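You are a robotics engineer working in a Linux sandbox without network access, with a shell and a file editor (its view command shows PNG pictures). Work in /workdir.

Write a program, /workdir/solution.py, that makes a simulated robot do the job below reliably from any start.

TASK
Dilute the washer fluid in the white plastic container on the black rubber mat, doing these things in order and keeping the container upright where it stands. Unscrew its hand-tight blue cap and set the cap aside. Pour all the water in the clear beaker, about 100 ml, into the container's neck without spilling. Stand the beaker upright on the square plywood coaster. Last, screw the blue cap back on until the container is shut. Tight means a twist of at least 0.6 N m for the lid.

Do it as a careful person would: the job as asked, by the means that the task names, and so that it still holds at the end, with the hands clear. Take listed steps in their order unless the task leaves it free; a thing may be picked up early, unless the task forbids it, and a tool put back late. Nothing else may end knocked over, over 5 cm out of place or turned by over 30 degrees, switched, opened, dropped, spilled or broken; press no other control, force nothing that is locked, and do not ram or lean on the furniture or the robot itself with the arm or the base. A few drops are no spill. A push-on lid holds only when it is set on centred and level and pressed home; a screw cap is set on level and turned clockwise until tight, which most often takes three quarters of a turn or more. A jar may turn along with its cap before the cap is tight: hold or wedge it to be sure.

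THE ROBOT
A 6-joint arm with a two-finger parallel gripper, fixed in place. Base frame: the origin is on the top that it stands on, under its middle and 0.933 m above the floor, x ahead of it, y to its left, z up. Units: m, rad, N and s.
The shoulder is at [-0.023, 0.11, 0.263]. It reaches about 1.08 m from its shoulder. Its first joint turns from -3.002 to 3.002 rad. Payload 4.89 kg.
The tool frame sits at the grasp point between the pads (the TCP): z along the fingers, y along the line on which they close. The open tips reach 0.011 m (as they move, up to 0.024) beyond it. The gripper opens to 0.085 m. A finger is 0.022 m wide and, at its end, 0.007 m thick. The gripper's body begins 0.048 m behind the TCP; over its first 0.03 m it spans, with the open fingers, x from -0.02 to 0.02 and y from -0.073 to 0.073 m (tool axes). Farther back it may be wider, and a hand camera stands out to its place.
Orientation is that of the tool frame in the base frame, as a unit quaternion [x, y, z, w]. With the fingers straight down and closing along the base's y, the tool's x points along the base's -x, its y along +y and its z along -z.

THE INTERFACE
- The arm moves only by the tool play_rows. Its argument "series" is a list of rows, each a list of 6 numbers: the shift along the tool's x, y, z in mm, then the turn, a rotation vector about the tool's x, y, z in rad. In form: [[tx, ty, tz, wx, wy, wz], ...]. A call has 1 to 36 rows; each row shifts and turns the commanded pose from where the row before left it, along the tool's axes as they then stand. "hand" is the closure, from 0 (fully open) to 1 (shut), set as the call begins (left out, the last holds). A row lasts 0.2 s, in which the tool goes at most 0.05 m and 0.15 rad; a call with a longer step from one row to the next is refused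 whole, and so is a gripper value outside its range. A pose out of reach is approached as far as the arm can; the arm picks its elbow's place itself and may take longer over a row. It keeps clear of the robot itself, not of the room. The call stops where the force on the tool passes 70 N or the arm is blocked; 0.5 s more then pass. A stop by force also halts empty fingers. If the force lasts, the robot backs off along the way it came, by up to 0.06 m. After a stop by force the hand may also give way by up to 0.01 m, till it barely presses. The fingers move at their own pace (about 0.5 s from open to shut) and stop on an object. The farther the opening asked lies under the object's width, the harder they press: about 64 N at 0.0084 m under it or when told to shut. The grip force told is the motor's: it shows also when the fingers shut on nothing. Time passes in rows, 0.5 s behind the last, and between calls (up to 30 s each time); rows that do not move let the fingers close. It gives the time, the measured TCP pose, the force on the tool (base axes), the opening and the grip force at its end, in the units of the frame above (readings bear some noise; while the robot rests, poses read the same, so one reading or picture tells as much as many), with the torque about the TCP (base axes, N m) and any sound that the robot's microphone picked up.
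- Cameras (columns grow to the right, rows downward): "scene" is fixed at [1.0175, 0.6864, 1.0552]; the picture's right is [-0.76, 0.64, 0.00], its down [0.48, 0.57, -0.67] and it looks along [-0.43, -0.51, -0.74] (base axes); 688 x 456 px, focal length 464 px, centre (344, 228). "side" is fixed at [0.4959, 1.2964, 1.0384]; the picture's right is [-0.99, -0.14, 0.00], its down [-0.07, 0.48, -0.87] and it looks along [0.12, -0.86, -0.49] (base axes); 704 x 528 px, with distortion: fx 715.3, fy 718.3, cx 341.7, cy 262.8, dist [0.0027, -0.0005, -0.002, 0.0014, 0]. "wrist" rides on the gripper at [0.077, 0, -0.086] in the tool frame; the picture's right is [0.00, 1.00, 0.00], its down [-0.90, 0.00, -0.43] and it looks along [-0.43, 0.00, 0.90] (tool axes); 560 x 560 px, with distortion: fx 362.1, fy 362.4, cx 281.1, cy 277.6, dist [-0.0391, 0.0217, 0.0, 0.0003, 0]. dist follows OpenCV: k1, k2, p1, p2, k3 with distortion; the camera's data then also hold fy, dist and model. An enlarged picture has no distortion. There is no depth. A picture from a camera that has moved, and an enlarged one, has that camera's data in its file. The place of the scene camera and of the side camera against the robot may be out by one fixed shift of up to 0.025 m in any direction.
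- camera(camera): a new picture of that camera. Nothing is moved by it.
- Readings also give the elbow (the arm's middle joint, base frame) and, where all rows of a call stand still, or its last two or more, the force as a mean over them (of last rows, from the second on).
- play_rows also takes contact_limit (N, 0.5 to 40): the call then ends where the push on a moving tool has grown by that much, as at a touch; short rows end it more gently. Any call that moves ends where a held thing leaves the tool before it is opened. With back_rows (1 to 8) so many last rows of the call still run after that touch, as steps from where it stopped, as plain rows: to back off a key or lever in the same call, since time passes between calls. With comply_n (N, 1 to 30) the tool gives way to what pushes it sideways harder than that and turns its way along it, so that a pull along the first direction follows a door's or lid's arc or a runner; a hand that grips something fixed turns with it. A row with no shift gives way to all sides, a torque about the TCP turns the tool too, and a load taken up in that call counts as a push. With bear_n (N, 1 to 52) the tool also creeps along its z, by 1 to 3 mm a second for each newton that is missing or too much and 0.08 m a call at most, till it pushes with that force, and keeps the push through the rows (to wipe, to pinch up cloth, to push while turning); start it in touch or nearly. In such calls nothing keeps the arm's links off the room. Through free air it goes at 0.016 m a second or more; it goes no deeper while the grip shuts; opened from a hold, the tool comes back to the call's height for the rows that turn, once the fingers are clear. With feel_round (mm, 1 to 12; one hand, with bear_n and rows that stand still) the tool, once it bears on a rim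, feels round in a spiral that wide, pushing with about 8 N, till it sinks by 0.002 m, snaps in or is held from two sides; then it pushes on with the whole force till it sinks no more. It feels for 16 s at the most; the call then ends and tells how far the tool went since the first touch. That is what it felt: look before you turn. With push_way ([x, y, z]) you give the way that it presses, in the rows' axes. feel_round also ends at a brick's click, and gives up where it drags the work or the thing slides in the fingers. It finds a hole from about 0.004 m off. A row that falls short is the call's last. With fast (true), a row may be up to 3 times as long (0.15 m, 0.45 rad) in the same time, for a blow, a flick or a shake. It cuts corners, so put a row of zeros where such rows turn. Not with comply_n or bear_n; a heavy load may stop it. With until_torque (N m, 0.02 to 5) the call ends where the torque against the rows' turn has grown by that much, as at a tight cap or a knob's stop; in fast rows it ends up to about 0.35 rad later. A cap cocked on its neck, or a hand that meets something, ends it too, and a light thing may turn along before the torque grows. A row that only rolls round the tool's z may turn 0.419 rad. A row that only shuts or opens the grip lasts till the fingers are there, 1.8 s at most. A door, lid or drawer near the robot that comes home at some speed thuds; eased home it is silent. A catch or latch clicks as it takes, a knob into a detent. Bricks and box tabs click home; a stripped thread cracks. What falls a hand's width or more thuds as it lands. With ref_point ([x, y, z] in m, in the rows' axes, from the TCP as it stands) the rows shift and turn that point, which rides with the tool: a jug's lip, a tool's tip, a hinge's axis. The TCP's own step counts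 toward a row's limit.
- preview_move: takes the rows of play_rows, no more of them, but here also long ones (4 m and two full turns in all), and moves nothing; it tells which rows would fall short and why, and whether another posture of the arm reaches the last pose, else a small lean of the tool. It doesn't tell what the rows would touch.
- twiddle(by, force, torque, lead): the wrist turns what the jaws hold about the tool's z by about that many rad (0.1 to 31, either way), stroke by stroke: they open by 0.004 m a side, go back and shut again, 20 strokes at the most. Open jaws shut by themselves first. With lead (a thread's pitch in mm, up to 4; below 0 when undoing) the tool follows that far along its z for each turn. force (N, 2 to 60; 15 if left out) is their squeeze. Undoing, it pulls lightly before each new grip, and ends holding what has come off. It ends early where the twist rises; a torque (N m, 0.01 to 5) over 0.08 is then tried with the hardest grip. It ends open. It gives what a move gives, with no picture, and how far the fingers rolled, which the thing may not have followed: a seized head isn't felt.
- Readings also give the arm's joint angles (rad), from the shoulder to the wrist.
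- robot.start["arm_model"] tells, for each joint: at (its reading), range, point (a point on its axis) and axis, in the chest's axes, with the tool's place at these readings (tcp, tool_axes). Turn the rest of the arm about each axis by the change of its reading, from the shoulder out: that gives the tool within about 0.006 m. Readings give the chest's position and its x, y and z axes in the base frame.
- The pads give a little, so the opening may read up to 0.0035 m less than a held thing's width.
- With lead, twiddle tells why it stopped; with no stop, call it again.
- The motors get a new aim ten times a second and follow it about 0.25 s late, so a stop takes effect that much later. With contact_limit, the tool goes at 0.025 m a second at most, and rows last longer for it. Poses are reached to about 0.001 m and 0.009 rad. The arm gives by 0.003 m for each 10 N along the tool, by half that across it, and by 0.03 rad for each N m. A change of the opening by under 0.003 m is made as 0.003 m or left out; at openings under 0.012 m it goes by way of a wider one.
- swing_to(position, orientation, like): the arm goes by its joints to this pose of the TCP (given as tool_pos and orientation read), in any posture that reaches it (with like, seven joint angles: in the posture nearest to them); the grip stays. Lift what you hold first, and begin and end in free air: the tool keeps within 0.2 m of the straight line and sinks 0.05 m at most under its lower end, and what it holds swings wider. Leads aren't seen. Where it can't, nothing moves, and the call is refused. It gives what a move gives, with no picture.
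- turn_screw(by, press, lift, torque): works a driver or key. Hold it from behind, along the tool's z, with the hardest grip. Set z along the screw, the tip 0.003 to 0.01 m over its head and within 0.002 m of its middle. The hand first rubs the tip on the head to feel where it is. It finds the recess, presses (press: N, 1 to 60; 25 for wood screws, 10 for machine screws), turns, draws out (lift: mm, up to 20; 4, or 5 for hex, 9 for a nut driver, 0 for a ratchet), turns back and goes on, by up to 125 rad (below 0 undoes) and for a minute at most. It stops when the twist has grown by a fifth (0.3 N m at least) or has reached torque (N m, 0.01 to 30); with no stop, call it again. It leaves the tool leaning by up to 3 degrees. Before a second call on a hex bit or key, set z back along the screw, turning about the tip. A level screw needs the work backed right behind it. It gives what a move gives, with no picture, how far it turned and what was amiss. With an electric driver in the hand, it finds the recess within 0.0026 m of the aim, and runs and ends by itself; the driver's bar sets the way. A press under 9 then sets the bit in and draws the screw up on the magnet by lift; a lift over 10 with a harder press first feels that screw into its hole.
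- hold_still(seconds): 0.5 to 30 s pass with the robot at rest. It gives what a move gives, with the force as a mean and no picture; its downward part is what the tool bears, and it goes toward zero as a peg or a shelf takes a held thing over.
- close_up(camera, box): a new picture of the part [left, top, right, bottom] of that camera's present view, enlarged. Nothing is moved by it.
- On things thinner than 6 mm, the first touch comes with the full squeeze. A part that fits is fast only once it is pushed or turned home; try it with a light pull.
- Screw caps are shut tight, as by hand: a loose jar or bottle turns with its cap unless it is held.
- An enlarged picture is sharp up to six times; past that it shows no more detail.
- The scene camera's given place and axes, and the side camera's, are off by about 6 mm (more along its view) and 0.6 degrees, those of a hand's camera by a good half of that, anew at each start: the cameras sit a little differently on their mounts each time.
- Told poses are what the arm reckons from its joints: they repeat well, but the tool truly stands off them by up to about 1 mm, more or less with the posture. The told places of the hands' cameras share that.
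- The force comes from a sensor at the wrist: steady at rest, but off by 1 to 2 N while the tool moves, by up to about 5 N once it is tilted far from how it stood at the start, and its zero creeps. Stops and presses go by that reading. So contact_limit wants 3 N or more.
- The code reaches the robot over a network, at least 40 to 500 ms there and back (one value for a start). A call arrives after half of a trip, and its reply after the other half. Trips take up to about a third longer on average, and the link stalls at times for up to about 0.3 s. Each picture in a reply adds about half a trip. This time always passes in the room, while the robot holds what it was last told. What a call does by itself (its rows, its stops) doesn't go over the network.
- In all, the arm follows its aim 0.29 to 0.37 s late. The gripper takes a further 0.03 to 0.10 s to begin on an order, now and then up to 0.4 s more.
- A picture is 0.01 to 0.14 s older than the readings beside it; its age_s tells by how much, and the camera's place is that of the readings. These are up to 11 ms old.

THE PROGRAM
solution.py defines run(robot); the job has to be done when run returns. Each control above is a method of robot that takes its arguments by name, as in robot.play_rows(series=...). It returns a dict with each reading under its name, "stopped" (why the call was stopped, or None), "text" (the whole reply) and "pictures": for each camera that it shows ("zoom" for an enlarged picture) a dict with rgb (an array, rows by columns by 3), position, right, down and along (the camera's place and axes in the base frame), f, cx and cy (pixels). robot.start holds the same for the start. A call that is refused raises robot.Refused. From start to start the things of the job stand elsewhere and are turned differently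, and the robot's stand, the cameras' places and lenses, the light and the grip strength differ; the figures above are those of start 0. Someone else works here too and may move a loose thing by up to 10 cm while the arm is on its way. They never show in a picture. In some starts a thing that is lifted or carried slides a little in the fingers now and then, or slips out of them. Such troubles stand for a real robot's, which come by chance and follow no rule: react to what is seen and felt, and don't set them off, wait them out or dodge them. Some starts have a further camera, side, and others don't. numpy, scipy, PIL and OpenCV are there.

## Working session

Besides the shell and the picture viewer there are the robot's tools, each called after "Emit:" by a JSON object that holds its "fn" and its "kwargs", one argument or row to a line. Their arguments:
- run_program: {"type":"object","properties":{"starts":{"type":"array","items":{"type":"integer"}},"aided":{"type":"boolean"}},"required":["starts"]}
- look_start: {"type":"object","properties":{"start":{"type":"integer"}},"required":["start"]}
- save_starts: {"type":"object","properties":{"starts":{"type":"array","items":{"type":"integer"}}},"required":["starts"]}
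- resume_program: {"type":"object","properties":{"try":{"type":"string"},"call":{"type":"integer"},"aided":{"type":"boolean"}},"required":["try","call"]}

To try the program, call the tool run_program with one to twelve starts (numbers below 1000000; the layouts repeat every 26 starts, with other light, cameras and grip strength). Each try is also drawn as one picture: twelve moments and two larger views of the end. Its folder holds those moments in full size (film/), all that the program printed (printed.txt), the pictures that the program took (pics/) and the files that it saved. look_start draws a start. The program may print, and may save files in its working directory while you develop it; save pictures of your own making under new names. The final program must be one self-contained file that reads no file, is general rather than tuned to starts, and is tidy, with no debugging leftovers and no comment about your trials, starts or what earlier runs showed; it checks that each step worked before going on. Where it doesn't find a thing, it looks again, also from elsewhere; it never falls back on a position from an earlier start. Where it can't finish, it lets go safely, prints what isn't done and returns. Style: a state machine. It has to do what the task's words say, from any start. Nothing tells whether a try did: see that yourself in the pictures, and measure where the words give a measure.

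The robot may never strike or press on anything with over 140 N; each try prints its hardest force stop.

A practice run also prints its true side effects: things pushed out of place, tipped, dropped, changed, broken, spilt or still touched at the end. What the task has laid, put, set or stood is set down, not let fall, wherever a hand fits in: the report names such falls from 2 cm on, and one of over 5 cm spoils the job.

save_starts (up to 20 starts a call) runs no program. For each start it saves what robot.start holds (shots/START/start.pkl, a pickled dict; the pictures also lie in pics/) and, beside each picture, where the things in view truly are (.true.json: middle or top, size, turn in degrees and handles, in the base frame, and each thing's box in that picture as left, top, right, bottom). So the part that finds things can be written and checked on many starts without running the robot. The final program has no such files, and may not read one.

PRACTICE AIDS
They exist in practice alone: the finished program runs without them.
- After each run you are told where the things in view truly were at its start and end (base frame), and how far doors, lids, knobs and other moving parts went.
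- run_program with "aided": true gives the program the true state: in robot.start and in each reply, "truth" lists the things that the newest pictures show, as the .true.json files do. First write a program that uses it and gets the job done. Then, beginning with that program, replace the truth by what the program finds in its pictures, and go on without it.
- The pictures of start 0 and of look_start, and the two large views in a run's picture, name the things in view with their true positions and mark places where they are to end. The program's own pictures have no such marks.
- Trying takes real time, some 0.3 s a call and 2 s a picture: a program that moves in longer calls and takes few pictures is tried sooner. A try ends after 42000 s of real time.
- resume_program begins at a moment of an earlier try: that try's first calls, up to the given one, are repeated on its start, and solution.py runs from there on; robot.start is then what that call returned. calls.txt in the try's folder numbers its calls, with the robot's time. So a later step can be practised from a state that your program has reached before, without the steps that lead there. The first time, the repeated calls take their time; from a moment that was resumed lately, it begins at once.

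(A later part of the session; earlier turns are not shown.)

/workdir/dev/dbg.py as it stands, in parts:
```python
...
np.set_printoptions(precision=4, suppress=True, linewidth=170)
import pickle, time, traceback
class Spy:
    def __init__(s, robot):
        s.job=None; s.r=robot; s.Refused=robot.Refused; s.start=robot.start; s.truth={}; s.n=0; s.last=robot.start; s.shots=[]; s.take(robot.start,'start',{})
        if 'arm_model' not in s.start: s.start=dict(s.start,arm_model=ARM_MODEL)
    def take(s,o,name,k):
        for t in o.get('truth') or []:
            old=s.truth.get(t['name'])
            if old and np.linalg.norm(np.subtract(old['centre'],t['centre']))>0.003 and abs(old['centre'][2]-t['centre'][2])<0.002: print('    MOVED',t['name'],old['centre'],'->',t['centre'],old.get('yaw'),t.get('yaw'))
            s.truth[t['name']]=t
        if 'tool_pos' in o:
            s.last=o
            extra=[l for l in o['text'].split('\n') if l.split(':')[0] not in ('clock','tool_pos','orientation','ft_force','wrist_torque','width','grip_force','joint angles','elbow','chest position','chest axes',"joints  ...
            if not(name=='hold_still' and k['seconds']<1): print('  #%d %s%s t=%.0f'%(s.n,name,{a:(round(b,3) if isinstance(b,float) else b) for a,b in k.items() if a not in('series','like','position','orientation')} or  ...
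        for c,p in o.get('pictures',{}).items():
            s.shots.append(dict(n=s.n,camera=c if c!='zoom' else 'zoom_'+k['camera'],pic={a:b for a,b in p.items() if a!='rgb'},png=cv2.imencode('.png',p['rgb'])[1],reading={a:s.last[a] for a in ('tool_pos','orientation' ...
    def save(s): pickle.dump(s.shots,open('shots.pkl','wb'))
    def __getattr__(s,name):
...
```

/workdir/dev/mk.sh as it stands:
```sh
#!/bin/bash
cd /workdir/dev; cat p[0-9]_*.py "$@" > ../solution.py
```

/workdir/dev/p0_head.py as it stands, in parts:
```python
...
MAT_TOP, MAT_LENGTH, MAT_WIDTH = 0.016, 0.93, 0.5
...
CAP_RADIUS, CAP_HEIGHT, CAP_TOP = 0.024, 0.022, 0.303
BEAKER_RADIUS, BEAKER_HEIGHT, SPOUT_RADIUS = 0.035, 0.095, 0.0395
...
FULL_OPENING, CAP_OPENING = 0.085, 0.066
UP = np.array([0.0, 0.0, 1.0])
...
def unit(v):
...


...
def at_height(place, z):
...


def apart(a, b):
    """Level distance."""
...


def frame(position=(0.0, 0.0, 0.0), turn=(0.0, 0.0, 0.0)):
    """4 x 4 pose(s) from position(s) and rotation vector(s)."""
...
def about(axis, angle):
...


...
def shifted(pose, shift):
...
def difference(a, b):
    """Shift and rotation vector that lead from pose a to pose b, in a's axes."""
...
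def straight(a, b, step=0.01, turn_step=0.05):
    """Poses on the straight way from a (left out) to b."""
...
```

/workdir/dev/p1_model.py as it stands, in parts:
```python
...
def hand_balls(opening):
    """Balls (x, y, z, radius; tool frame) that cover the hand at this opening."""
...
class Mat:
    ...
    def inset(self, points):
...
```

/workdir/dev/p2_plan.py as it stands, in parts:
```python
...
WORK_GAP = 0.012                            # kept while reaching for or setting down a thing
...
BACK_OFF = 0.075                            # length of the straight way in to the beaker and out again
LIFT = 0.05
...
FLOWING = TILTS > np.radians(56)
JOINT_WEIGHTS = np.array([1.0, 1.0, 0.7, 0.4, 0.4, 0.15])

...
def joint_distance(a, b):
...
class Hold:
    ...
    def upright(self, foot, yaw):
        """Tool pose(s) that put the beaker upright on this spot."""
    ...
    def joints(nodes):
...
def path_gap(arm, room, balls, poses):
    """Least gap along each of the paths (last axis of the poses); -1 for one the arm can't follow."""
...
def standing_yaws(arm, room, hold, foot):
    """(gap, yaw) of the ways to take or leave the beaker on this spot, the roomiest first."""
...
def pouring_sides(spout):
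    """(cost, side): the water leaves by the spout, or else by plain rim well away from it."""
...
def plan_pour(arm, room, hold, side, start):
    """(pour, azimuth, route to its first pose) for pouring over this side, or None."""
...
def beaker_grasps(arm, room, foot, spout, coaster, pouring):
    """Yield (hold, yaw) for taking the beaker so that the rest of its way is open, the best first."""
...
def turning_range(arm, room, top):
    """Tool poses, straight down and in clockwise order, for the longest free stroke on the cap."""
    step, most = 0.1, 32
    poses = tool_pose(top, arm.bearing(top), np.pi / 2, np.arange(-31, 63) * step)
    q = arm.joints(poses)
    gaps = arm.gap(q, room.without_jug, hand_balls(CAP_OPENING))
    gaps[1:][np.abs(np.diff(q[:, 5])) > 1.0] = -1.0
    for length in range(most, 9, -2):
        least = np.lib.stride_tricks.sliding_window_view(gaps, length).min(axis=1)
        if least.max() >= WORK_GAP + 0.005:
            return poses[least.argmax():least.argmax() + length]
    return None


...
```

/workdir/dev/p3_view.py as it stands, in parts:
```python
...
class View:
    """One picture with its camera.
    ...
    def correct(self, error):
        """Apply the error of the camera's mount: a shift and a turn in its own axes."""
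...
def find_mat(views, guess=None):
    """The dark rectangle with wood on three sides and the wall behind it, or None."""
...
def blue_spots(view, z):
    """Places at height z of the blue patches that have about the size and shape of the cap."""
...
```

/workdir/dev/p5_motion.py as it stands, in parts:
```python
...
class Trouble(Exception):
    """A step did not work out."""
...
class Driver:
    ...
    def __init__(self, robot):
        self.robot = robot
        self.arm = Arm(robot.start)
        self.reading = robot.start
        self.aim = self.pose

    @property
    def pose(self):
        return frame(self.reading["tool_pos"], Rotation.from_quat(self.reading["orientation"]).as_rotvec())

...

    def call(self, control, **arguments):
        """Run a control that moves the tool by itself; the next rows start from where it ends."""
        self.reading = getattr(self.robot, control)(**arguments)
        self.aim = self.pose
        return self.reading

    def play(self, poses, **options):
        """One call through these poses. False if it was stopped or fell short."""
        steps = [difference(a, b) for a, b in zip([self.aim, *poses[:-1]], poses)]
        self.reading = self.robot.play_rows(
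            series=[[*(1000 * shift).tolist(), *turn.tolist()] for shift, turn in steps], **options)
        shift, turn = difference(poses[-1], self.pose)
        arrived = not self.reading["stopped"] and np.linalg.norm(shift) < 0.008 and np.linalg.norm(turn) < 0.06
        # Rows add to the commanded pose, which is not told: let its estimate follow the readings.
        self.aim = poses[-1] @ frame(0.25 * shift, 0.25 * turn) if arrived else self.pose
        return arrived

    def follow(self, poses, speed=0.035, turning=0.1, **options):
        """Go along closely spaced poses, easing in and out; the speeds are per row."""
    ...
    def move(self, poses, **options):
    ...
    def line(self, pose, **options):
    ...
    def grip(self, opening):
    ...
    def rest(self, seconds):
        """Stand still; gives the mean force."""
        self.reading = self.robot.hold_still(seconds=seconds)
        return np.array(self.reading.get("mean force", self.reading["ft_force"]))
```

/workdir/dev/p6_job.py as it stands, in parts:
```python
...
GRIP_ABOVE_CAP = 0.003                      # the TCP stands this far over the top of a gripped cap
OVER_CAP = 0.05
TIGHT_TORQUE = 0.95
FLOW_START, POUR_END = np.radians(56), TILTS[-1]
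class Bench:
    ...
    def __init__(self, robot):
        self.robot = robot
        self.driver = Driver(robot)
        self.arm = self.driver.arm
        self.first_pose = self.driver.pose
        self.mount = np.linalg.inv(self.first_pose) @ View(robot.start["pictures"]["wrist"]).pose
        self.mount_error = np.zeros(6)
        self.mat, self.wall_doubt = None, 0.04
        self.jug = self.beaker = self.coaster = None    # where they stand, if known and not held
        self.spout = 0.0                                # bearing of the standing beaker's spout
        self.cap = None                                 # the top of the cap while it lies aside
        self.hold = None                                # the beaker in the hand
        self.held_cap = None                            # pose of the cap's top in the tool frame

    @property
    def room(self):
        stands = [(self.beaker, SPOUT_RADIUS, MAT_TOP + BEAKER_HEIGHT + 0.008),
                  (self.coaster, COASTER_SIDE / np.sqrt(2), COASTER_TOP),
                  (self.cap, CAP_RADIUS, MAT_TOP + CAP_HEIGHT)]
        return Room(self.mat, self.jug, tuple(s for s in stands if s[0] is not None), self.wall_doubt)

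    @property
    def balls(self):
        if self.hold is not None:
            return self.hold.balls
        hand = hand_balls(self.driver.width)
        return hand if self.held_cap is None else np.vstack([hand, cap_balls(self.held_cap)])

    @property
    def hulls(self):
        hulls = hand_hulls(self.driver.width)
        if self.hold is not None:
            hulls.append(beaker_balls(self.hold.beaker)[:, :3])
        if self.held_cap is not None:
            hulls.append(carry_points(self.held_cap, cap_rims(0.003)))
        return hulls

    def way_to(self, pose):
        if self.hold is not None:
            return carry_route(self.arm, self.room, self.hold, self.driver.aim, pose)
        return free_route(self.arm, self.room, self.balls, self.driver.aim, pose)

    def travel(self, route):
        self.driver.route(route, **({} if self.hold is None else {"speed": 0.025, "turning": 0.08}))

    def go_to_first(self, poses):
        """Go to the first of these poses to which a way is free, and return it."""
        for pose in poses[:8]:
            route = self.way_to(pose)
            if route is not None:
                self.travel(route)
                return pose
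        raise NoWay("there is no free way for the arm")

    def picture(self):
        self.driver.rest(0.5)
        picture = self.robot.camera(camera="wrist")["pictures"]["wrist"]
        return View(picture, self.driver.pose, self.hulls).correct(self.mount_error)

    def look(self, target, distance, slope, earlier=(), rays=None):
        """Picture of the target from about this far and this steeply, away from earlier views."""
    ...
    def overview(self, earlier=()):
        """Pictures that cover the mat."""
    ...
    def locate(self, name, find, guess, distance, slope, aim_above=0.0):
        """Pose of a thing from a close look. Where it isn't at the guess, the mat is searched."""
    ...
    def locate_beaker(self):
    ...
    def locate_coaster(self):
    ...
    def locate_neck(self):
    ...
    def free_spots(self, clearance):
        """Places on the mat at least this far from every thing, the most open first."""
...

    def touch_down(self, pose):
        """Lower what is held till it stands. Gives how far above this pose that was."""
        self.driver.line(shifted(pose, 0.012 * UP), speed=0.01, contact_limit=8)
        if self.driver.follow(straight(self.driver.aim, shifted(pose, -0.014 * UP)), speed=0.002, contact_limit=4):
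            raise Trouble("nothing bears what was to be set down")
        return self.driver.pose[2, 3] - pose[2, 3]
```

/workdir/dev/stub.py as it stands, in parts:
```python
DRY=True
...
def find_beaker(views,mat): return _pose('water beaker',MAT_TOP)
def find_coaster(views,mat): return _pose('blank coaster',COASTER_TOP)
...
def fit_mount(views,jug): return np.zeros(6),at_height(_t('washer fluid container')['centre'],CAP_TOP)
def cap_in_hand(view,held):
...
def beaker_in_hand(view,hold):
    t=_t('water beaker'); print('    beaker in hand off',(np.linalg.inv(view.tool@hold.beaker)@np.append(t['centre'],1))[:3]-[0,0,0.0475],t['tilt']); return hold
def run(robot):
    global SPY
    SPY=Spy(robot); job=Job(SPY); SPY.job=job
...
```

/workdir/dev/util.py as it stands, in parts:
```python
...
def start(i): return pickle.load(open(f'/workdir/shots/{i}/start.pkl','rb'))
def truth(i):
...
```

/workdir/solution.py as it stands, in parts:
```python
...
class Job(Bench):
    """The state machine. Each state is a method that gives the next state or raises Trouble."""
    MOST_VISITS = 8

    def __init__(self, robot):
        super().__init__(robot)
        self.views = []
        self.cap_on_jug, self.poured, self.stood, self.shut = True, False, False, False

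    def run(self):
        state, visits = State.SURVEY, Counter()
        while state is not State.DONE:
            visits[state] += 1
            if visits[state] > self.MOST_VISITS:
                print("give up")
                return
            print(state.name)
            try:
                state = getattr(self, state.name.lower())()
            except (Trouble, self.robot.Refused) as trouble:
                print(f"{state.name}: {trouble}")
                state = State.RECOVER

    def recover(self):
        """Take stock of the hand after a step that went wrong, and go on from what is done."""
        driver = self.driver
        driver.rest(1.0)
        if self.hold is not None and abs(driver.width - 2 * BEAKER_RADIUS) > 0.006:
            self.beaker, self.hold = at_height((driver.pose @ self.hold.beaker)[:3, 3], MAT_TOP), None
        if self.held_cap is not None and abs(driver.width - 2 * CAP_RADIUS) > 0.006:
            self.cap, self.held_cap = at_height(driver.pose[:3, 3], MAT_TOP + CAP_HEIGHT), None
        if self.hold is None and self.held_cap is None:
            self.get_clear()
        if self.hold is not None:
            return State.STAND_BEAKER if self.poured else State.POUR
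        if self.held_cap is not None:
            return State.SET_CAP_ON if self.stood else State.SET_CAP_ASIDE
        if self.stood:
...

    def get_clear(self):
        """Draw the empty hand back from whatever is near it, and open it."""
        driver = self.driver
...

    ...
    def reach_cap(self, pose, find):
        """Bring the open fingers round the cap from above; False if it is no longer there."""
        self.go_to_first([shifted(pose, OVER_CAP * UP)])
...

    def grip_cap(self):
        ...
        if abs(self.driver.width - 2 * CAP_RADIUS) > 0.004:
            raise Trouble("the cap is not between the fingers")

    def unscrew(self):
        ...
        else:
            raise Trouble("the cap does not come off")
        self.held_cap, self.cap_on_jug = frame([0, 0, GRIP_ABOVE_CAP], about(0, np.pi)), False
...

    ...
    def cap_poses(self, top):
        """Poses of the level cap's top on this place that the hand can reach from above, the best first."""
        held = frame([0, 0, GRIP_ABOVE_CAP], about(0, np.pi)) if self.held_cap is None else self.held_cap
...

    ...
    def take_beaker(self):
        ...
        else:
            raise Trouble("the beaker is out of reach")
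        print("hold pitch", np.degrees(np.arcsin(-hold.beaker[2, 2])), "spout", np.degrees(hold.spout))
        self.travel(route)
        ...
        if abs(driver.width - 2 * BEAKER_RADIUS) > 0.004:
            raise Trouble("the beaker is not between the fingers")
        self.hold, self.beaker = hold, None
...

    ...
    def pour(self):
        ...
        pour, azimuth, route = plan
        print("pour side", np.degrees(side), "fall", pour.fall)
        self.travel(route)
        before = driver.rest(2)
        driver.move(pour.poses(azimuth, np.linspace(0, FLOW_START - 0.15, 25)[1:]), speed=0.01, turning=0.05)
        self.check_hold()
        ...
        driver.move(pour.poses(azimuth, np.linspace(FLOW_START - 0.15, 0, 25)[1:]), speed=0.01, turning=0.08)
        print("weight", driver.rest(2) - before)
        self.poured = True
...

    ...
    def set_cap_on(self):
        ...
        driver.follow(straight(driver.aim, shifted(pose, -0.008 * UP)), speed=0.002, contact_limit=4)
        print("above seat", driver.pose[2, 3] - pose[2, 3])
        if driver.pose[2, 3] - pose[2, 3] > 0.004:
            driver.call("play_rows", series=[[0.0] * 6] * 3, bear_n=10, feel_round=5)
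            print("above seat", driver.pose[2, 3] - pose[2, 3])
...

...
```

```bash
cd /workdir/dev
cat > p7_states.py <<'E'


class State(Enum):
    SURVEY = auto()
    CALIBRATE = auto()
    FIND_THINGS = auto()
    UNSCREW = auto()
    SET_CAP_ASIDE = auto()
    TAKE_BEAKER = auto()
    POUR = auto()
    STAND_BEAKER = auto()
    PARK_BEAKER = auto()
    FETCH_CAP = auto()
    SET_CAP_ON = auto()
    TIGHTEN = auto()
    RECOVER = auto()
    DONE = auto()


class Job(Bench):
    """The state machine. Each state is a method that gives the next state or raises Trouble."""
    MOST_VISITS = 8

    def __init__(self, robot):
        super().__init__(robot)
        self.views = []
        self.cap_on_jug, self.poured, self.stood, self.shut = True, False, False, False
        self.screwed = 0.0

    def run(self):
        state, visits = State.SURVEY, Counter()
        while state is not State.DONE:
            visits[state] += 1
            if visits[state] > self.MOST_VISITS:
                print("give up")
                return
            print(state.name)
            try:
                state = getattr(self, state.name.lower())()
            except (Trouble, self.robot.Refused) as trouble:
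                print(f"{state.name}: {trouble}")
                state = State.RECOVER

    def recover(self):
        """Take stock of the hand after a step that went wrong, and go on from what is done."""
        driver = self.driver
        driver.rest(1.0)
        if self.hold is not None and abs(driver.width - 2 * BEAKER_RADIUS) > 0.006:
            self.beaker, self.hold = at_height((driver.pose @ self.hold.beaker)[:3, 3], MAT_TOP), None
        if self.held_cap is not None and abs(driver.width - 2 * CAP_RADIUS) > 0.006:
            self.cap, self.held_cap = at_height(driver.pose[:3, 3], MAT_TOP + CAP_HEIGHT), None
        if self.hold is None and self.held_cap is None:
            self.get_clear()
        if self.hold is not None:
            return State.PARK_BEAKER
        if self.held_cap is not None:
            return State.SET_CAP_ASIDE
        if self.stood:
            return State.TIGHTEN if self.cap_on_jug else State.FETCH_CAP
        if not self.cap_on_jug:
            return State.TAKE_BEAKER
        return State.SURVEY if self.mat is None else State.CALIBRATE if not self.views else State.FIND_THINGS

    def get_clear(self):
        """Draw the empty hand back from whatever is near it, and open it."""
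        driver = self.driver
        if driver.width > 0.02:
            driver.grip(FULL_OPENING)
        ways = [straight(driver.aim, pose) for pose in (driver.aim @ frame([0, 0, -BACK_OFF]), shifted(driver.aim, BACK_OFF * UP))]
        room = replace(self.room.without_jug, stands=(), floor=-1.0)
        for way in ways if driver.width > 0.02 else ways[::-1]:
            if path_gap(self.arm, room, self.balls, way[None])[0] > 0:
                driver.follow(way, speed=0.01, contact_limit=10)
                break
        driver.grip(FULL_OPENING)

    def survey(self):
        pictures = self.robot.start["pictures"]
        views = [View(pictures["wrist"], self.first_pose, self.hulls), View(pictures["scene"])]
        mat = find_mat(views)
        spots = [spot for view in views for spot in blue_spots(view, CAP_TOP - 0.008) if mat.inset(spot) > 0]
        self.mat, self.jug = mat, spots[0]
        return State.CALIBRATE

    def calibrate(self):
        self.jug = self.locate("cap", find_cap_on_jug, at_height(self.jug, CAP_TOP), 0.3, 70)[:3, 3]
        wide = self.overview()
        self.mat, self.wall_doubt = find_mat(wide, self.mat) or self.mat, 0.012
        views = []
        for ray in unit(np.array([[-0.5, -0.5, 1.0], [0.5, -0.5, 1.0]])):
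            views.append(self.look(self.jug, 0.33, 65, views, ray[None]))
        stroke = turning_range(self.arm, self.room, self.jug + OVER_CAP * UP)
        for pose in stroke[[0, len(stroke) // 2, -1]]:
            self.go_to_first([pose])
            views.append(self.picture())
        self.mount_error, self.jug = fit_mount(views + wide, self.jug)
        self.views = [view.correct(self.mount_error) for view in wide]
        self.mat, self.wall_doubt = find_mat(self.views, self.mat) or self.mat, -0.005
        return State.FIND_THINGS

    def find_things(self):
        beaker, coaster = find_beaker(self.views, self.mat), find_coaster(self.views, self.mat)
        self.beaker = None if beaker is None else beaker[:3, 3]
        self.coaster = None if coaster is None else coaster[:3, 3]
        self.locate_beaker()
        self.locate_coaster()
        return State.UNSCREW

    def reach_cap(self, pose, find):
        """Bring the open fingers round the cap from above; False if it is no longer there."""
        self.go_to_first([shifted(pose, OVER_CAP * UP)])
        found = find([self.picture()], self.mat)
        if found is None or apart(found[:3, 3], pose[:3, 3]) > 0.02:
            return None
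        pose = pose.copy()
        pose[:2, 3] = found[:2, 3]
        self.driver.line(pose, speed=0.008, contact_limit=6)
        return found[:3, 3]

    def grip_cap(self):
        self.driver.tare()
        self.driver.grip(0.0)
        if abs(self.driver.width - 2 * CAP_RADIUS) > 0.004:
            raise Trouble("the cap is not between the fingers")

    def cap_comes_off(self):
        """Pull lightly, and lower the hand again if the thread still holds."""
        for step in range(1, 6):
            self.driver.nudge(-0.0015)
            if self.driver.force[2] < -5.0:
                self.driver.nudge(0.0015 * step)
                return False
        return True

    def unscrew(self):
        driver = self.driver
        stroke = turning_range(self.arm, self.room, at_height(self.jug, CAP_TOP + GRIP_ABOVE_CAP))
        self.jug = self.reach_cap(stroke[-1], find_cap_on_jug)
        span = STROKE_STEP * (len(stroke) - 1)
        for number in range(8):
            self.grip_cap()
            # Bearing down keeps the container from turning along with a tight cap.
            turned = driver.twist(-0.55, 0.025, bear_n=HOLD_DOWN) if number == 0 else 0.0
            while turned > 0.1 - span:
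                turned += driver.twist(max(-0.8, -span - turned), 0.08, bear_n=2, until_torque=0.5)
                if driver.reading["stopped"]:
                    break
            if self.cap_comes_off():
                break
            driver.grip(CAP_OPENING)
            driver.roll(-turned)
        else:
            raise Trouble("the cap does not come off")
        self.held_cap, self.cap_on_jug = CAP_IN_HAND, False
        driver.line(shifted(driver.aim, OVER_CAP * UP), speed=0.008)
        return State.SET_CAP_ASIDE

    def check_cap(self):
        self.held_cap = cap_in_hand(self.picture(), self.held_cap)

    def cap_poses(self, top):
        """Poses of the level cap's top on this place that the hand can reach from above, the best first."""
        held = CAP_IN_HAND if self.held_cap is None else self.held_cap
        poses = frame(top, about(2, np.radians(np.arange(0, 360, 15)))) @ np.linalg.inv(held)
        ways = frame(about(2, np.array([0.0, OVER_CAP]))) @ poses[:, None]
        gaps = path_gap(self.arm, replace(self.room.without_jug if top[2] > 0.2 else self.room, floor=-1.0), hand_balls(FULL_OPENING), ways)
        cost = joint_distance(self.arm.joints(poses), self.driver.joints) + 20 * np.maximum(0.05 - gaps, 0.0)
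        return poses[[k for k in np.argsort(cost) if gaps[k] >= WORK_GAP]]

    def set_cap_aside(self):
        for spot in self.free_spots(0.1):
            top = spot + CAP_HEIGHT * UP
            poses = self.cap_poses(top)
            if len(poses):
                break
        pose = shifted(self.go_to_first(shifted(poses, OVER_CAP * UP)), -OVER_CAP * UP)
        self.check_cap()
        print("above", self.touch_down(pose))
        self.driver.grip(FULL_OPENING)
        self.held_cap = None
        self.driver.line(shifted(pose, OVER_CAP * UP), speed=0.015)
        self.cap = top
        self.picture()
        return State.FETCH_CAP if self.stood else State.TAKE_BEAKER

    def take_beaker(self):
        driver = self.driver
        self.locate_beaker()
        foot, self.beaker = self.beaker, None
        room = self.room
        self.beaker = foot
        for hold, yaw in itertools.islice(beaker_grasps(self.arm, room, foot, self.spout, self.coaster, not self.poured), 8):
            route = self.way_to(hold.upright(foot, yaw) @ frame([0, 0, -BACK_OFF]))
            if route is not None:
                break
        else:
            raise Trouble("the beaker is out of reach")
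        print("hold pitch", np.degrees(np.arcsin(-hold.beaker[2, 2])), "spout", np.degrees(hold.spout))
        self.travel(route)
        found = find_beaker([self.picture()], self.mat)
        if found is None or apart(found[:3, 3], foot) > 0.012:
            self.beaker = foot if found is None else found[:3, 3]
            return State.TAKE_BEAKER
        driver.line(hold.upright(foot, yaw), speed=0.01, contact_limit=5)
        self.picture()
        driver.grip(0.0)
        if abs(driver.width - 2 * BEAKER_RADIUS) > 0.004:
            raise Trouble("the beaker is not between the fingers")
        self.hold, self.beaker, self.first_hold = hold, None, hold
        driver.line(shifted(driver.aim, LIFT * UP), speed=0.01)
        self.check_hold()
        return State.STAND_BEAKER if self.poured else State.POUR

    def check_hold(self):
        self.hold = beaker_in_hand(self.picture(), self.hold)
        shift, turn = difference(self.first_hold.beaker, self.hold.beaker)
        if np.linalg.norm(shift) > 0.012 or np.linalg.norm(turn) > 0.15:
            raise Trouble("the beaker has slid in the fingers")

    def pour(self):
        driver = self.driver
        self.locate_neck()
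        self.check_hold()
        for _, side in pouring_sides(self.hold.spout):
            plan = plan_pour(self.arm, self.room, self.hold, side, driver.aim)
            if plan:
                break
        else:
            raise Trouble("no pour")
        pour, azimuth, route = plan
        print("pour side", np.degrees(side), "fall", pour.fall)
        self.travel(route)
        before = driver.rest(2)
        driver.move(pour.poses(azimuth, np.linspace(0, FLOW_START - 0.15, 25)[1:]), speed=0.01, turning=0.05)
        self.picture()
        if not DRY:
            driver.line(pour.poses(azimuth, FLOW_START), speed=0.01, turning=0.05)
            driver.play(pour.poses(azimuth, np.linspace(FLOW_START, POUR_END, 37)[1:]))
            driver.rest(2)
            driver.move(pour.poses(azimuth, np.linspace(POUR_END, FLOW_START - 0.15, 25)[1:]), speed=0.01, turning=0.08)
        driver.move(pour.poses(azimuth, np.linspace(FLOW_START - 0.15, 0, 25)[1:]), speed=0.01, turning=0.08)
        print("weight", driver.rest(2) - before)
        self.poured = True
        return State.STAND_BEAKER

    def put_beaker(self, pose):
        driver = self.driver
        print("above", self.touch_down(pose))
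        driver.grip(FULL_OPENING)
        self.beaker, self.hold = at_height((driver.pose @ self.hold.beaker)[:3, 3], (pose @ self.hold.beaker)[2, 3]), None
        driver.line(driver.aim @ frame([0, 0, -BACK_OFF]), speed=0.01)

    def carry_over(self, foot):
        yaws = np.array([yaw for _, yaw in standing_yaws(self.arm, self.room, self.hold, foot)])
        return shifted(self.go_to_first(self.hold.upright(foot + LIFT * UP, yaws)), -LIFT * UP)

    def park_beaker(self):
        for spot in self.free_spots(0.1)[:20]:
            try:
                pose = self.carry_over(spot)
            except NoWay:
                continue
            self.put_beaker(pose)
            return State.TAKE_BEAKER
        raise Trouble("there is no place for the beaker")

    def stand_beaker(self):
        self.locate_coaster()
        self.check_hold()
        pose = self.carry_over(self.coaster)
        found = find_coaster([self.picture()], self.mat)
        if found is not None and apart(found[:3, 3], self.coaster) > 0.01:
            return State.STAND_BEAKER
        self.put_beaker(pose)
        self.picture()
        self.look(self.coaster + BEAKER_HEIGHT / 2 * UP, 0.26, 60)
        self.stood = True
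        return State.FETCH_CAP

    def fetch_cap(self):
        self.cap = self.locate("cap", find_cap_aside, self.cap, 0.25, 70)[:3, 3]
        top, self.cap = self.cap, None
        pose = self.cap_poses(top)[0]
        self.cap = top
        if self.reach_cap(pose, find_cap_aside) is None:
            return State.FETCH_CAP
        self.grip_cap()
        self.held_cap, self.cap = CAP_IN_HAND, None
        self.driver.line(shifted(self.driver.aim, OVER_CAP * UP), speed=0.01)
        self.check_cap()
        return State.SET_CAP_ON

    def set_cap_on(self):
        self.locate_neck()
        poses = self.cap_poses(at_height(self.jug, CAP_TOP + 0.003))
        pose = shifted(self.go_to_first(shifted(poses, OVER_CAP * UP)), -OVER_CAP * UP)
        self.check_cap()
        driver = self.driver
        above = self.touch_down(pose)
        print("above seat", above)
        if above > 0.006:
            driver.call("play_rows", series=[[0.0] * 6] * 3, bear_n=10, feel_round=5)
            print("above seat", driver.pose[2, 3] - pose[2, 3])
        driver.grip(CAP_OPENING)
        self.held_cap, self.cap_on_jug, self.screwed = None, True, 0.0
        driver.line(shifted(driver.aim, OVER_CAP * UP), speed=0.01)
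        return State.TIGHTEN

    def tighten(self):
        driver = self.driver
        stroke = turning_range(self.arm, self.room, at_height(self.jug, CAP_TOP + 0.003 + GRIP_ABOVE_CAP))
        self.jug = self.reach_cap(stroke[0], find_cap_on_jug)
        span, snug = STROKE_STEP * (len(stroke) - 1), False
        while self.screwed < 4 * np.pi and not self.shut:
            self.grip_cap()
            turned = 0.0
            while turned < span - 0.1 and not self.shut:
                if snug:
                    turned += driver.twist(0.06, 0.02, bear_n=HOLD_DOWN)
                    self.shut = driver.torque[2] > TIGHT_TORQUE
                else:
                    turned += driver.twist(min(0.8, span - turned), 0.06, bear_n=8, until_torque=0.3)
                    snug = bool(driver.reading["stopped"]) or driver.torque[2] > 0.2
            self.screwed += turned
            print("screwed", self.screwed)
            driver.twist(0.0, 0.02, bear_n=2)
            driver.grip(CAP_OPENING)
            if not self.shut:
                driver.roll(-turned)
        driver.line(shifted(driver.aim, OVER_CAP * UP), speed=0.01)
        self.picture()
        return State.DONE


def run(robot):
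    Job(robot).run()
E
python3 - <<'E'
s=open('p5_motion.py').read()
s=s.replace('''        self.aim = self.pose

    @property
    def pose''','''        self.aim = self.pose
        self.zero_force, self.zero_torque = np.zeros(3), np.zeros(3)

    @property
    def pose''')
s=s.replace('''    def call(self, control, **arguments):
        """Run a control that moves the tool by itself; the next rows start from where it ends."""
        self.reading = getattr(self.robot, control)(**arguments)
        self.aim = self.pose
        return self.reading
''','''    @property
    def force(self):
        return np.array(self.reading.get("mean force", self.reading["ft_force"])) - self.zero_force

    @property
    def torque(self):
        return np.array(self.reading["wrist_torque"]) - self.zero_torque

    def tare(self):
        """Count the force and the torque from what they are now, at rest."""
        self.rest(0.5)
        self.zero_force, self.zero_torque = self.zero_force + self.force, self.zero_torque + self.torque

    def steps(self, rows, **options):
        """Play rows (m and rad) from wherever the tool is; later moves start from where they end."""
        series = np.array(rows, float) * [1000, 1000, 1000, 1, 1, 1]
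        self.reading = self.robot.play_rows(series=series.tolist(), **options)
        self.aim = self.pose

    def nudge(self, distance):
        """A small step along the fingers."""
        self.steps([[0, 0, distance, 0, 0, 0]] + [[0] * 6] * 3)

    def roll(self, angle):
        count = int(abs(angle) / 0.2) + 1
        self.steps([[0, 0, 0, 0, 0, angle / count]] * count)

    def twist(self, angle, pace, **options):
        """Turn what is gripped about the fingers' axis, first giving way to any push from the side.

        Gives the angle that the tool really turned.
        """
        before, count = self.pose, int(abs(angle) / pace) + 1
        give = np.clip(0.0002 * (self.force @ before[:3, :3])[:2], -0.0015, 0.0015)
        self.steps([[*give, 0, 0, 0, 0]] + [[0] * 6] * 3 + [[0, 0, 0, 0, 0, angle / count]] * count, **options)
        return difference(before, self.pose)[1][2]
''')
s=s.replace('''        """Stand still; gives the mean force."""
        self.reading = self.robot.hold_still(seconds=seconds)
        return np.array(self.reading.get("mean force", self.reading["ft_force"]))''','''        self.reading = self.robot.hold_still(seconds=seconds)''')
s=s.replace('''        steps = [difference(a, b) for a, b in zip([self.aim, *poses[:-1]], poses)]
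        self.reading = self.robot.play_rows(
            series=[[*(1000 * shift).tolist(), *turn.tolist()] for shift, turn in steps], **options)
''','''        self.steps([np.concatenate(difference(a, b)) for a, b in zip([self.aim, *poses[:-1]], poses)], **options)
''')
s=s.replace('''        self.aim = poses[-1] @ frame(0.25 * shift, 0.25 * turn) if arrived else self.pose
''','''        if arrived:
            self.aim = poses[-1] @ frame(0.25 * shift, 0.25 * turn)
''')
open('p5_motion.py','w').write(s)
s=open('p7_states.py').read()
s=s.replace('''        before = driver.rest(2)
''','''        driver.tare()
''').replace('''        print("weight", driver.rest(2) - before)''','''        driver.rest(2)
        print("weight", driver.force)''')
s=s.replace('driver.call("play_rows", series=[[0.0] * 6] * 3, bear_n=10, feel_round=5)','driver.steps([[0] * 6] * 3, bear_n=10, feel_round=5)')
open('p7_states.py','w').write(s)
s=open('p6_job.py').read()
i=s.index('    def touch_down')
s=s[:i]+'''    def touch_down(self, pose):
        """Lower what is held till it is borne. Gives how far above this pose that was."""
        driver = self.driver
        driver.tare()
        for _ in range(4):
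            if driver.follow(straight(driver.aim, shifted(pose, -0.014 * UP)), speed=0.003, contact_limit=4):
                break
            height = driver.pose[2, 3] - pose[2, 3]
            driver.line(shifted(driver.aim, -0.001 * UP))
            driver.rest(0.5)
            if driver.force[2] > 2.0 or np.linalg.norm(driver.force) > 6.0:
                return height
        raise Trouble("nothing bears what was to be set down")
'''
s=s.replace("OVER_CAP = 0.05\n","CAP_IN_HAND = frame([0, 0, GRIP_ABOVE_CAP], about(0, np.pi))\nOVER_CAP = 0.05\nHOLD_DOWN = 22\n")
open('p6_job.py','w').write(s)
s=open('p2_plan.py').read()
s=s.replace("    step, most = 0.1, 32\n","").replace("np.arange(-31, 63) * step","np.arange(-31, 63) * STROKE_STEP").replace("range(most, 9, -2)","range(32, 9, -2)")
s=s.replace("JOINT_WEIGHTS =","STROKE_STEP = 0.1\nJOINT_WEIGHTS =")
open('p2_plan.py','w').write(s)
s=open('stub.py').read()
s=s.replace("""-[0,0,0.0475],t['tilt']); return hold""","""-[0,0,0.0475],t['tilt'])
    off=(np.linalg.inv(view.tool@hold.beaker)@np.append(t['centre'],1))[:3]-[0,0,0.0475]
    return replace(hold,beaker=hold.beaker@frame(off)) if np.linalg.norm(off)>0.004 else hold""")
open('stub.py','w').write(s)
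s=open('dbg.py').read()
s=s.replace("            s.truth[t['name']]=t\n","            if old and t['name'].startswith('washer') and old['yaw']!=t['yaw']: print('    JUG TURNED',old['yaw'],t['yaw'])\n            s.truth[t['name']]=t\n")
s=s.replace("        if 'tool_pos' in o:\n            s.last=o","        if 'tool_pos' in o:\n            s.last=o; s.log.append((s.n,name,o['tool_pos'],o['orientation'],o['width'],o['clock'],dict(s.truth),[t['name'] for t in o.get('truth') or []]))")
s=s.replace("s.job=None;","s.job=None; s.log=[];").replace("pickle.dump(s.shots,open('shots.pkl','wb'))","pickle.dump(s.shots,open('shots.pkl','wb')); pickle.dump(s.log,open('log.pkl','wb'))")
# keep the tool's reply short
s=s.replace("import pickle, time, traceback","import pickle, time, traceback, builtins\n_lines=[]\ndef print(*a): _lines.append(' '.join(map(str,a)))")
s=s.replace("pickle.dump(s.log,open('log.pkl','wb'))","pickle.dump(s.log,open('log.pkl','wb')); open('log.txt','w').write('\\n'.join(_lines)+'\\n'); builtins.print('\\n'.join(l[:150] for l in _lines if ': ' in l[:16] or 'MOVED' in l or 'Error' in l or 'give up' in l or l.startswith('!'))[-900:])")
open('dbg.py','w').write(s)
E
./mk.sh dbg.py stub.py
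```

```text
(no output)
```

Emit:
{"fn": "run_program", "kwargs": {
  "starts": [4,5,6,8,9,11,12,13,14,15,16,17],
  "aided": true
}}

```text
start 4: the program ran to its end; ended at 340 s after 168 calls; force stops 0; side effects: none; picture: runs/023_start4/film.png
truly, at the start (base frame, m): washer fluid container middle [0.578, -0.235, 0.158], turned -4.0 degrees; water beaker middle [0.81, 0.257, 0.064], turned 72.0 degrees; blank coaster middle [0.915, 0.023, 0.02], turned -173.0 degrees; lid middle [0.578, -0.235, 0.292], turned -4.0 degrees
truly, at the end (base frame, m): washer fluid container middle [0.578, -0.235, 0.158], turned -4.0 degrees; water beaker middle [0.914, 0.024, 0.072], turned -28.0 degrees; blank coaster middle [0.915, 0.023, 0.02], turned -173.0 degrees; lid middle [0.578, -0.235, 0.292], turned 101.0 degrees; rubber work mat middle [0.774, -0.039, 0.008], turned 135.0 degrees

start 5: the program ran to its end; ended at 425 s after 174 calls; force stops 0; side effects: none; picture: runs/023_start5/film.png
truly, at the start (base frame, m): washer fluid container middle [0.218, -0.544, 0.158], turned -10.0 degrees; water beaker middle [0.615, -0.595, 0.064], turned 64.0 degrees; blank coaster middle [0.863, -0.561, 0.02], turned 159.0 degrees; lid middle [0.218, -0.544, 0.292], turned -10.0 degrees
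truly, at the end (base frame, m): washer fluid container middle [0.218, -0.544, 0.158], turned -11.0 degrees; water beaker middle [0.861, -0.559, 0.072], turned 24.0 degrees; blank coaster middle [0.863, -0.561, 0.02], turned 158.0 degrees; lid middle [0.218, -0.544, 0.292], turned -144.0 degrees

start 6: the program ran to its end; ended at 360 s after 168 calls; force stops 0; side effects: none; picture: runs/023_start6/film.png
truly, at the start (base frame, m): washer fluid container middle [0.551, -0.654, 0.158], turned -150.0 degrees; water beaker middle [0.69, -0.356, 0.064], turned -103.0 degrees; blank coaster middle [0.898, -0.546, 0.02], turned -67.0 degrees
truly, at the end (base frame, m): washer fluid container middle [0.551, -0.654, 0.158], turned -150.0 degrees; water beaker middle [0.896, -0.546, 0.072], turned -29.0 degrees; blank coaster middle [0.898, -0.546, 0.02], turned -67.0 degrees; lid middle [0.551, -0.654, 0.292], turned -113.0 degrees; rubber work mat middle [0.52, -0.575, 0.008], turned 90.0 degrees

start 8: the program ran to its end; ended at 355 s after 174 calls; force stops 0; side effects: none; picture: runs/023_start8/film.png
truly, at the start (base frame, m): washer fluid container middle [0.535, -0.027, 0.158], turned -153.0 degrees; water beaker middle [1.014, 0.289, 0.064], turned -163.0 degrees; blank coaster middle [0.89, 0.012, 0.02], turned -91.0 degrees; lid middle [0.535, -0.027, 0.292], turned -153.0 degrees
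truly, at the end (base frame, m): washer fluid container middle [0.535, -0.027, 0.158], turned -153.0 degrees; water beaker middle [0.893, 0.006, 0.072], turned 151.0 degrees; blank coaster middle [0.89, 0.012, 0.02], turned -91.0 degrees; lid middle [0.535, -0.027, 0.292], turned -9.0 degrees; rubber work mat middle [0.774, 0.032, 0.008], turned 135.0 degrees

start 9: the program ran to its end; ended at 309 s after 169 calls; force stops 5, the hardest at 92 N; side effects: bulk cleaner tipped; spilled 920 ml or g; bulk cleaner was pushed out of place; something was spilt; picture: runs/023_start9/film.png
truly, at the start (base frame, m): washer fluid container middle [0.298, -0.458, 0.158], turned -84.0 degrees; water beaker middle [0.881, -0.374, 0.064], turned 79.0 degrees; blank coaster middle [0.657, -0.565, 0.02], turned 76.0 degrees; lid middle [0.298, -0.458, 0.292], turned -84.0 degrees
truly, at the end (base frame, m): washer fluid container middle [0.176, -0.699, 0.109], turned 179.0 degrees; water beaker middle [0.658, -0.565, 0.072], turned 67.0 degrees; blank coaster middle [0.657, -0.565, 0.02], turned 76.0 degrees; lid middle [-0.114, -0.792, 0.011], turned -98.0 degrees
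d container [0.298, -0.534, 0.181] -> [0.301, -0.577, 0.18] -111.0 -148.0
SET_CAP_ASIDE: the arm did not arrive (stopped in row 5: the force on the tool passed its limit at 76 N (the readings are from after the stop); the co
    MOVED washer fluid container [0.3, -0.576, 0.18] -> [0.279, -0.588, 0.18] -146.0 -133.0
SET_CAP_ASIDE: the arm did not arrive (stopped in row 5: the force on the tool passed its limit at 92 N (the readings are from after the stop); the co
SET_CAP_ASIDE: the arm did not arrive (stopped in row 5: the force on the tool passed its limit at 77 N (the readings are from after the stop); the co
SET_CAP_ASIDE: the arm did not arrive (stopped in row 5: the held thing left the tool; the commanded pose is now the measured one)
Traceback (most recent call last):
  File "solution.py", line 1388, in run
    try: job.run()
         ~~~~~~~^^
  File "solution.py", line 1036, in r

start 11: the program ran to its end; ended at 382 s after 174 calls; force stops 0; side effects: none; picture: runs/023_start11/film.png
truly, at the start (base frame, m): washer fluid container middle [0.861, 0.23, 0.158], turned 90.0 degrees; water beaker middle [0.58, -0.034, 0.064], turned -20.0 degrees; blank coaster middle [0.469, 0.329, 0.02], turned 50.0 degrees
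truly, at the end (base frame, m): washer fluid container middle [0.861, 0.23, 0.158], turned 90.0 degrees; water beaker middle [0.468, 0.331, 0.072], turned 52.0 degrees; blank coaster middle [0.469, 0.329, 0.02], turned 50.0 degrees; lid middle [0.861, 0.23, 0.292], turned 162.0 degrees; rubber work mat middle [0.83, 0.125, 0.008], turned -90.0 degrees

start 12: the program ran to its end; ended at 387 s after 168 calls; force stops 0; side effects: none; picture: runs/023_start12/film.png
truly, at the start (base frame, m): washer fluid container middle [0.334, -0.592, 0.158], turned -79.0 degrees; water beaker middle [0.676, -0.526, 0.064], turned -108.0 degrees; blank coaster middle [0.862, -0.626, 0.02], turned 64.0 degrees
truly, at the end (base frame, m): washer fluid container middle [0.334, -0.592, 0.158], turned -79.0 degrees; water beaker middle [0.862, -0.627, 0.072], turned -58.0 degrees; blank coaster middle [0.862, -0.626, 0.02], turned 64.0 degrees; lid middle [0.334, -0.592, 0.292], turned 76.0 degrees; rubber work mat middle [0.52, -0.575, 0.008], turned 90.0 degrees

start 13: the program ran to its end; ended at 364 s after 170 calls; force stops 0; side effects: none; picture: runs/023_start13/film.png
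truly, at the start (base frame, m): washer fluid container middle [0.792, 0.326, 0.158], turned -177.0 degrees; water beaker middle [0.418, -0.031, 0.064], turned -84.0 degrees; blank coaster middle [0.369, 0.26, 0.02], turned 110.0 degrees
truly, at the end (base frame, m): washer fluid container middle [0.792, 0.326, 0.158], turned -177.0 degrees; water beaker middle [0.363, 0.26, 0.072], turned -140.0 degrees; blank coaster middle [0.369, 0.26, 0.02], turned 110.0 degrees; lid middle [0.792, 0.326, 0.292], turned -157.0 degrees; rubber work mat middle [0.78, 0.175, 0.008], turned -90.0 degrees

start 14: the program ran to its end; ended at 350 s after 168 calls; force stops 0; side effects: none; picture: runs/023_start14/film.png
truly, at the start (base frame, m): washer fluid container middle [0.215, -0.62, 0.158], turned -157.0 degrees; water beaker middle [0.811, -0.62, 0.064], turned 56.0 degrees; blank coaster middle [0.64, -0.67, 0.02], turned 59.0 degrees
truly, at the end (base frame, m): washer fluid container middle [0.215, -0.62, 0.158], turned -157.0 degrees; water beaker middle [0.639, -0.672, 0.072], turned -36.0 degrees; blank coaster middle [0.64, -0.67, 0.02], turned 59.0 degrees; lid middle [0.215, -0.62, 0.292], turned -150.0 degrees

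start 15: the program ran to its end; ended at 359 s after 183 calls; force stops 1, the hardest at 70 N; side effects: water beaker tipped; spilled 103 ml or g; water beaker is still touched; water beaker was dropped, not set down; something was spilt; picture: runs/023_start15/film.png
truly, at the start (base frame, m): washer fluid container middle [0.354, -0.531, 0.158], turned 42.0 degrees; water beaker middle [0.545, -0.491, 0.064], turned -157.0 degrees; blank coaster middle [0.548, -0.79, 0.02], turned -115.0 degrees
truly, at the end (base frame, m): washer fluid container middle [0.354, -0.531, 0.158], turned 42.0 degrees; water beaker middle [0.53, -0.372, 0.033], turned 23.0 degrees; blank coaster middle [0.548, -0.79, 0.02], turned -115.0 degrees; rubber work mat middle [0.52, -0.675, 0.008], turned 90.0 degrees
ker [0.536, -0.36, 0.034] -> [0.536, -0.364, 0.033] -5.0 -24.0
TAKE_BEAKER: the beaker is not between the fingers
    MOVED water beaker [0.537, -0.366, 0.034] -> [0.542, -0.371, 0.033] -26.0 -3.0
TAKE_BEAKER: the beaker is not between the fingers
    MOVED water beaker [0.542, -0.371, 0.033] -> [0.541, -0.368, 0.033] -3.0 -3.0
    MOVED water beaker [0.541, -0.368, 0.033] -> [0.543, -0.371, 0.034] -3.0 -18.0
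TAKE_BEAKER: the beaker is not between the fingers
    MOVED water beaker [0.543, -0.371, 0.034] -> [0.53, -0.367, 0.034] -18.0 -19.0
    MOVED water beaker [0.53, -0.367, 0.034] -> [0.531, -0.37, 0.033] -19.0 -5.0
TAKE_BEAKER: the beaker is not between the fingers
    MOVED water beaker [0.531, -0.371, 0.033] -> [0.527, -0.367, 0.034] -5.0 -6.0
    MOVED water beaker [0.527, -0.367, 0.034] -> [0.53, -0.372, 0.033] -6.0 23.0
TAKE_BEAKER: the beaker is not between the fingers
give up

start 16: the program ran to its end; ended at 350 s after 171 calls; force stops 0; side effects: none; picture: runs/023_start16/film.png
truly, at the start (base frame, m): washer fluid container middle [0.614, -0.237, 0.158], turned -57.0 degrees; water beaker middle [0.913, 0.099, 0.064], turned 171.0 degrees; blank coaster middle [0.882, -0.082, 0.02], turned -19.0 degrees; lid middle [0.614, -0.237, 0.292], turned -57.0 degrees
truly, at the end (base frame, m): washer fluid container middle [0.614, -0.237, 0.158], turned -57.0 degrees; water beaker middle [0.882, -0.083, 0.072], turned -154.0 degrees; blank coaster middle [0.883, -0.082, 0.02], turned -19.0 degrees; lid middle [0.614, -0.237, 0.292], turned -22.0 degrees; rubber work mat middle [0.774, -0.039, 0.008], turned 135.0 degrees

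start 17: the program ran to its end; ended at 391 s after 170 calls; force stops 0; side effects: none; picture: runs/023_start17/film.png
truly, at the start (base frame, m): washer fluid container middle [0.646, -0.214, 0.158], turned 25.0 degrees; water beaker middle [0.89, 0.272, 0.064], turned 52.0 degrees; blank coaster middle [0.98, -0.027, 0.02], turned -81.0 degrees; lid middle [0.646, -0.214, 0.292], turned 25.0 degrees
truly, at the end (base frame, m): washer fluid container middle [0.646, -0.214, 0.158], turned 25.0 degrees; water beaker middle [0.981, -0.03, 0.072], turned -39.0 degrees; blank coaster middle [0.98, -0.027, 0.02], turned -81.0 degrees; lid middle [0.646, -0.214, 0.292], turned -114.0 degrees; rubber work mat middle [0.774, -0.039, 0.008], turned 135.0 degrees
```

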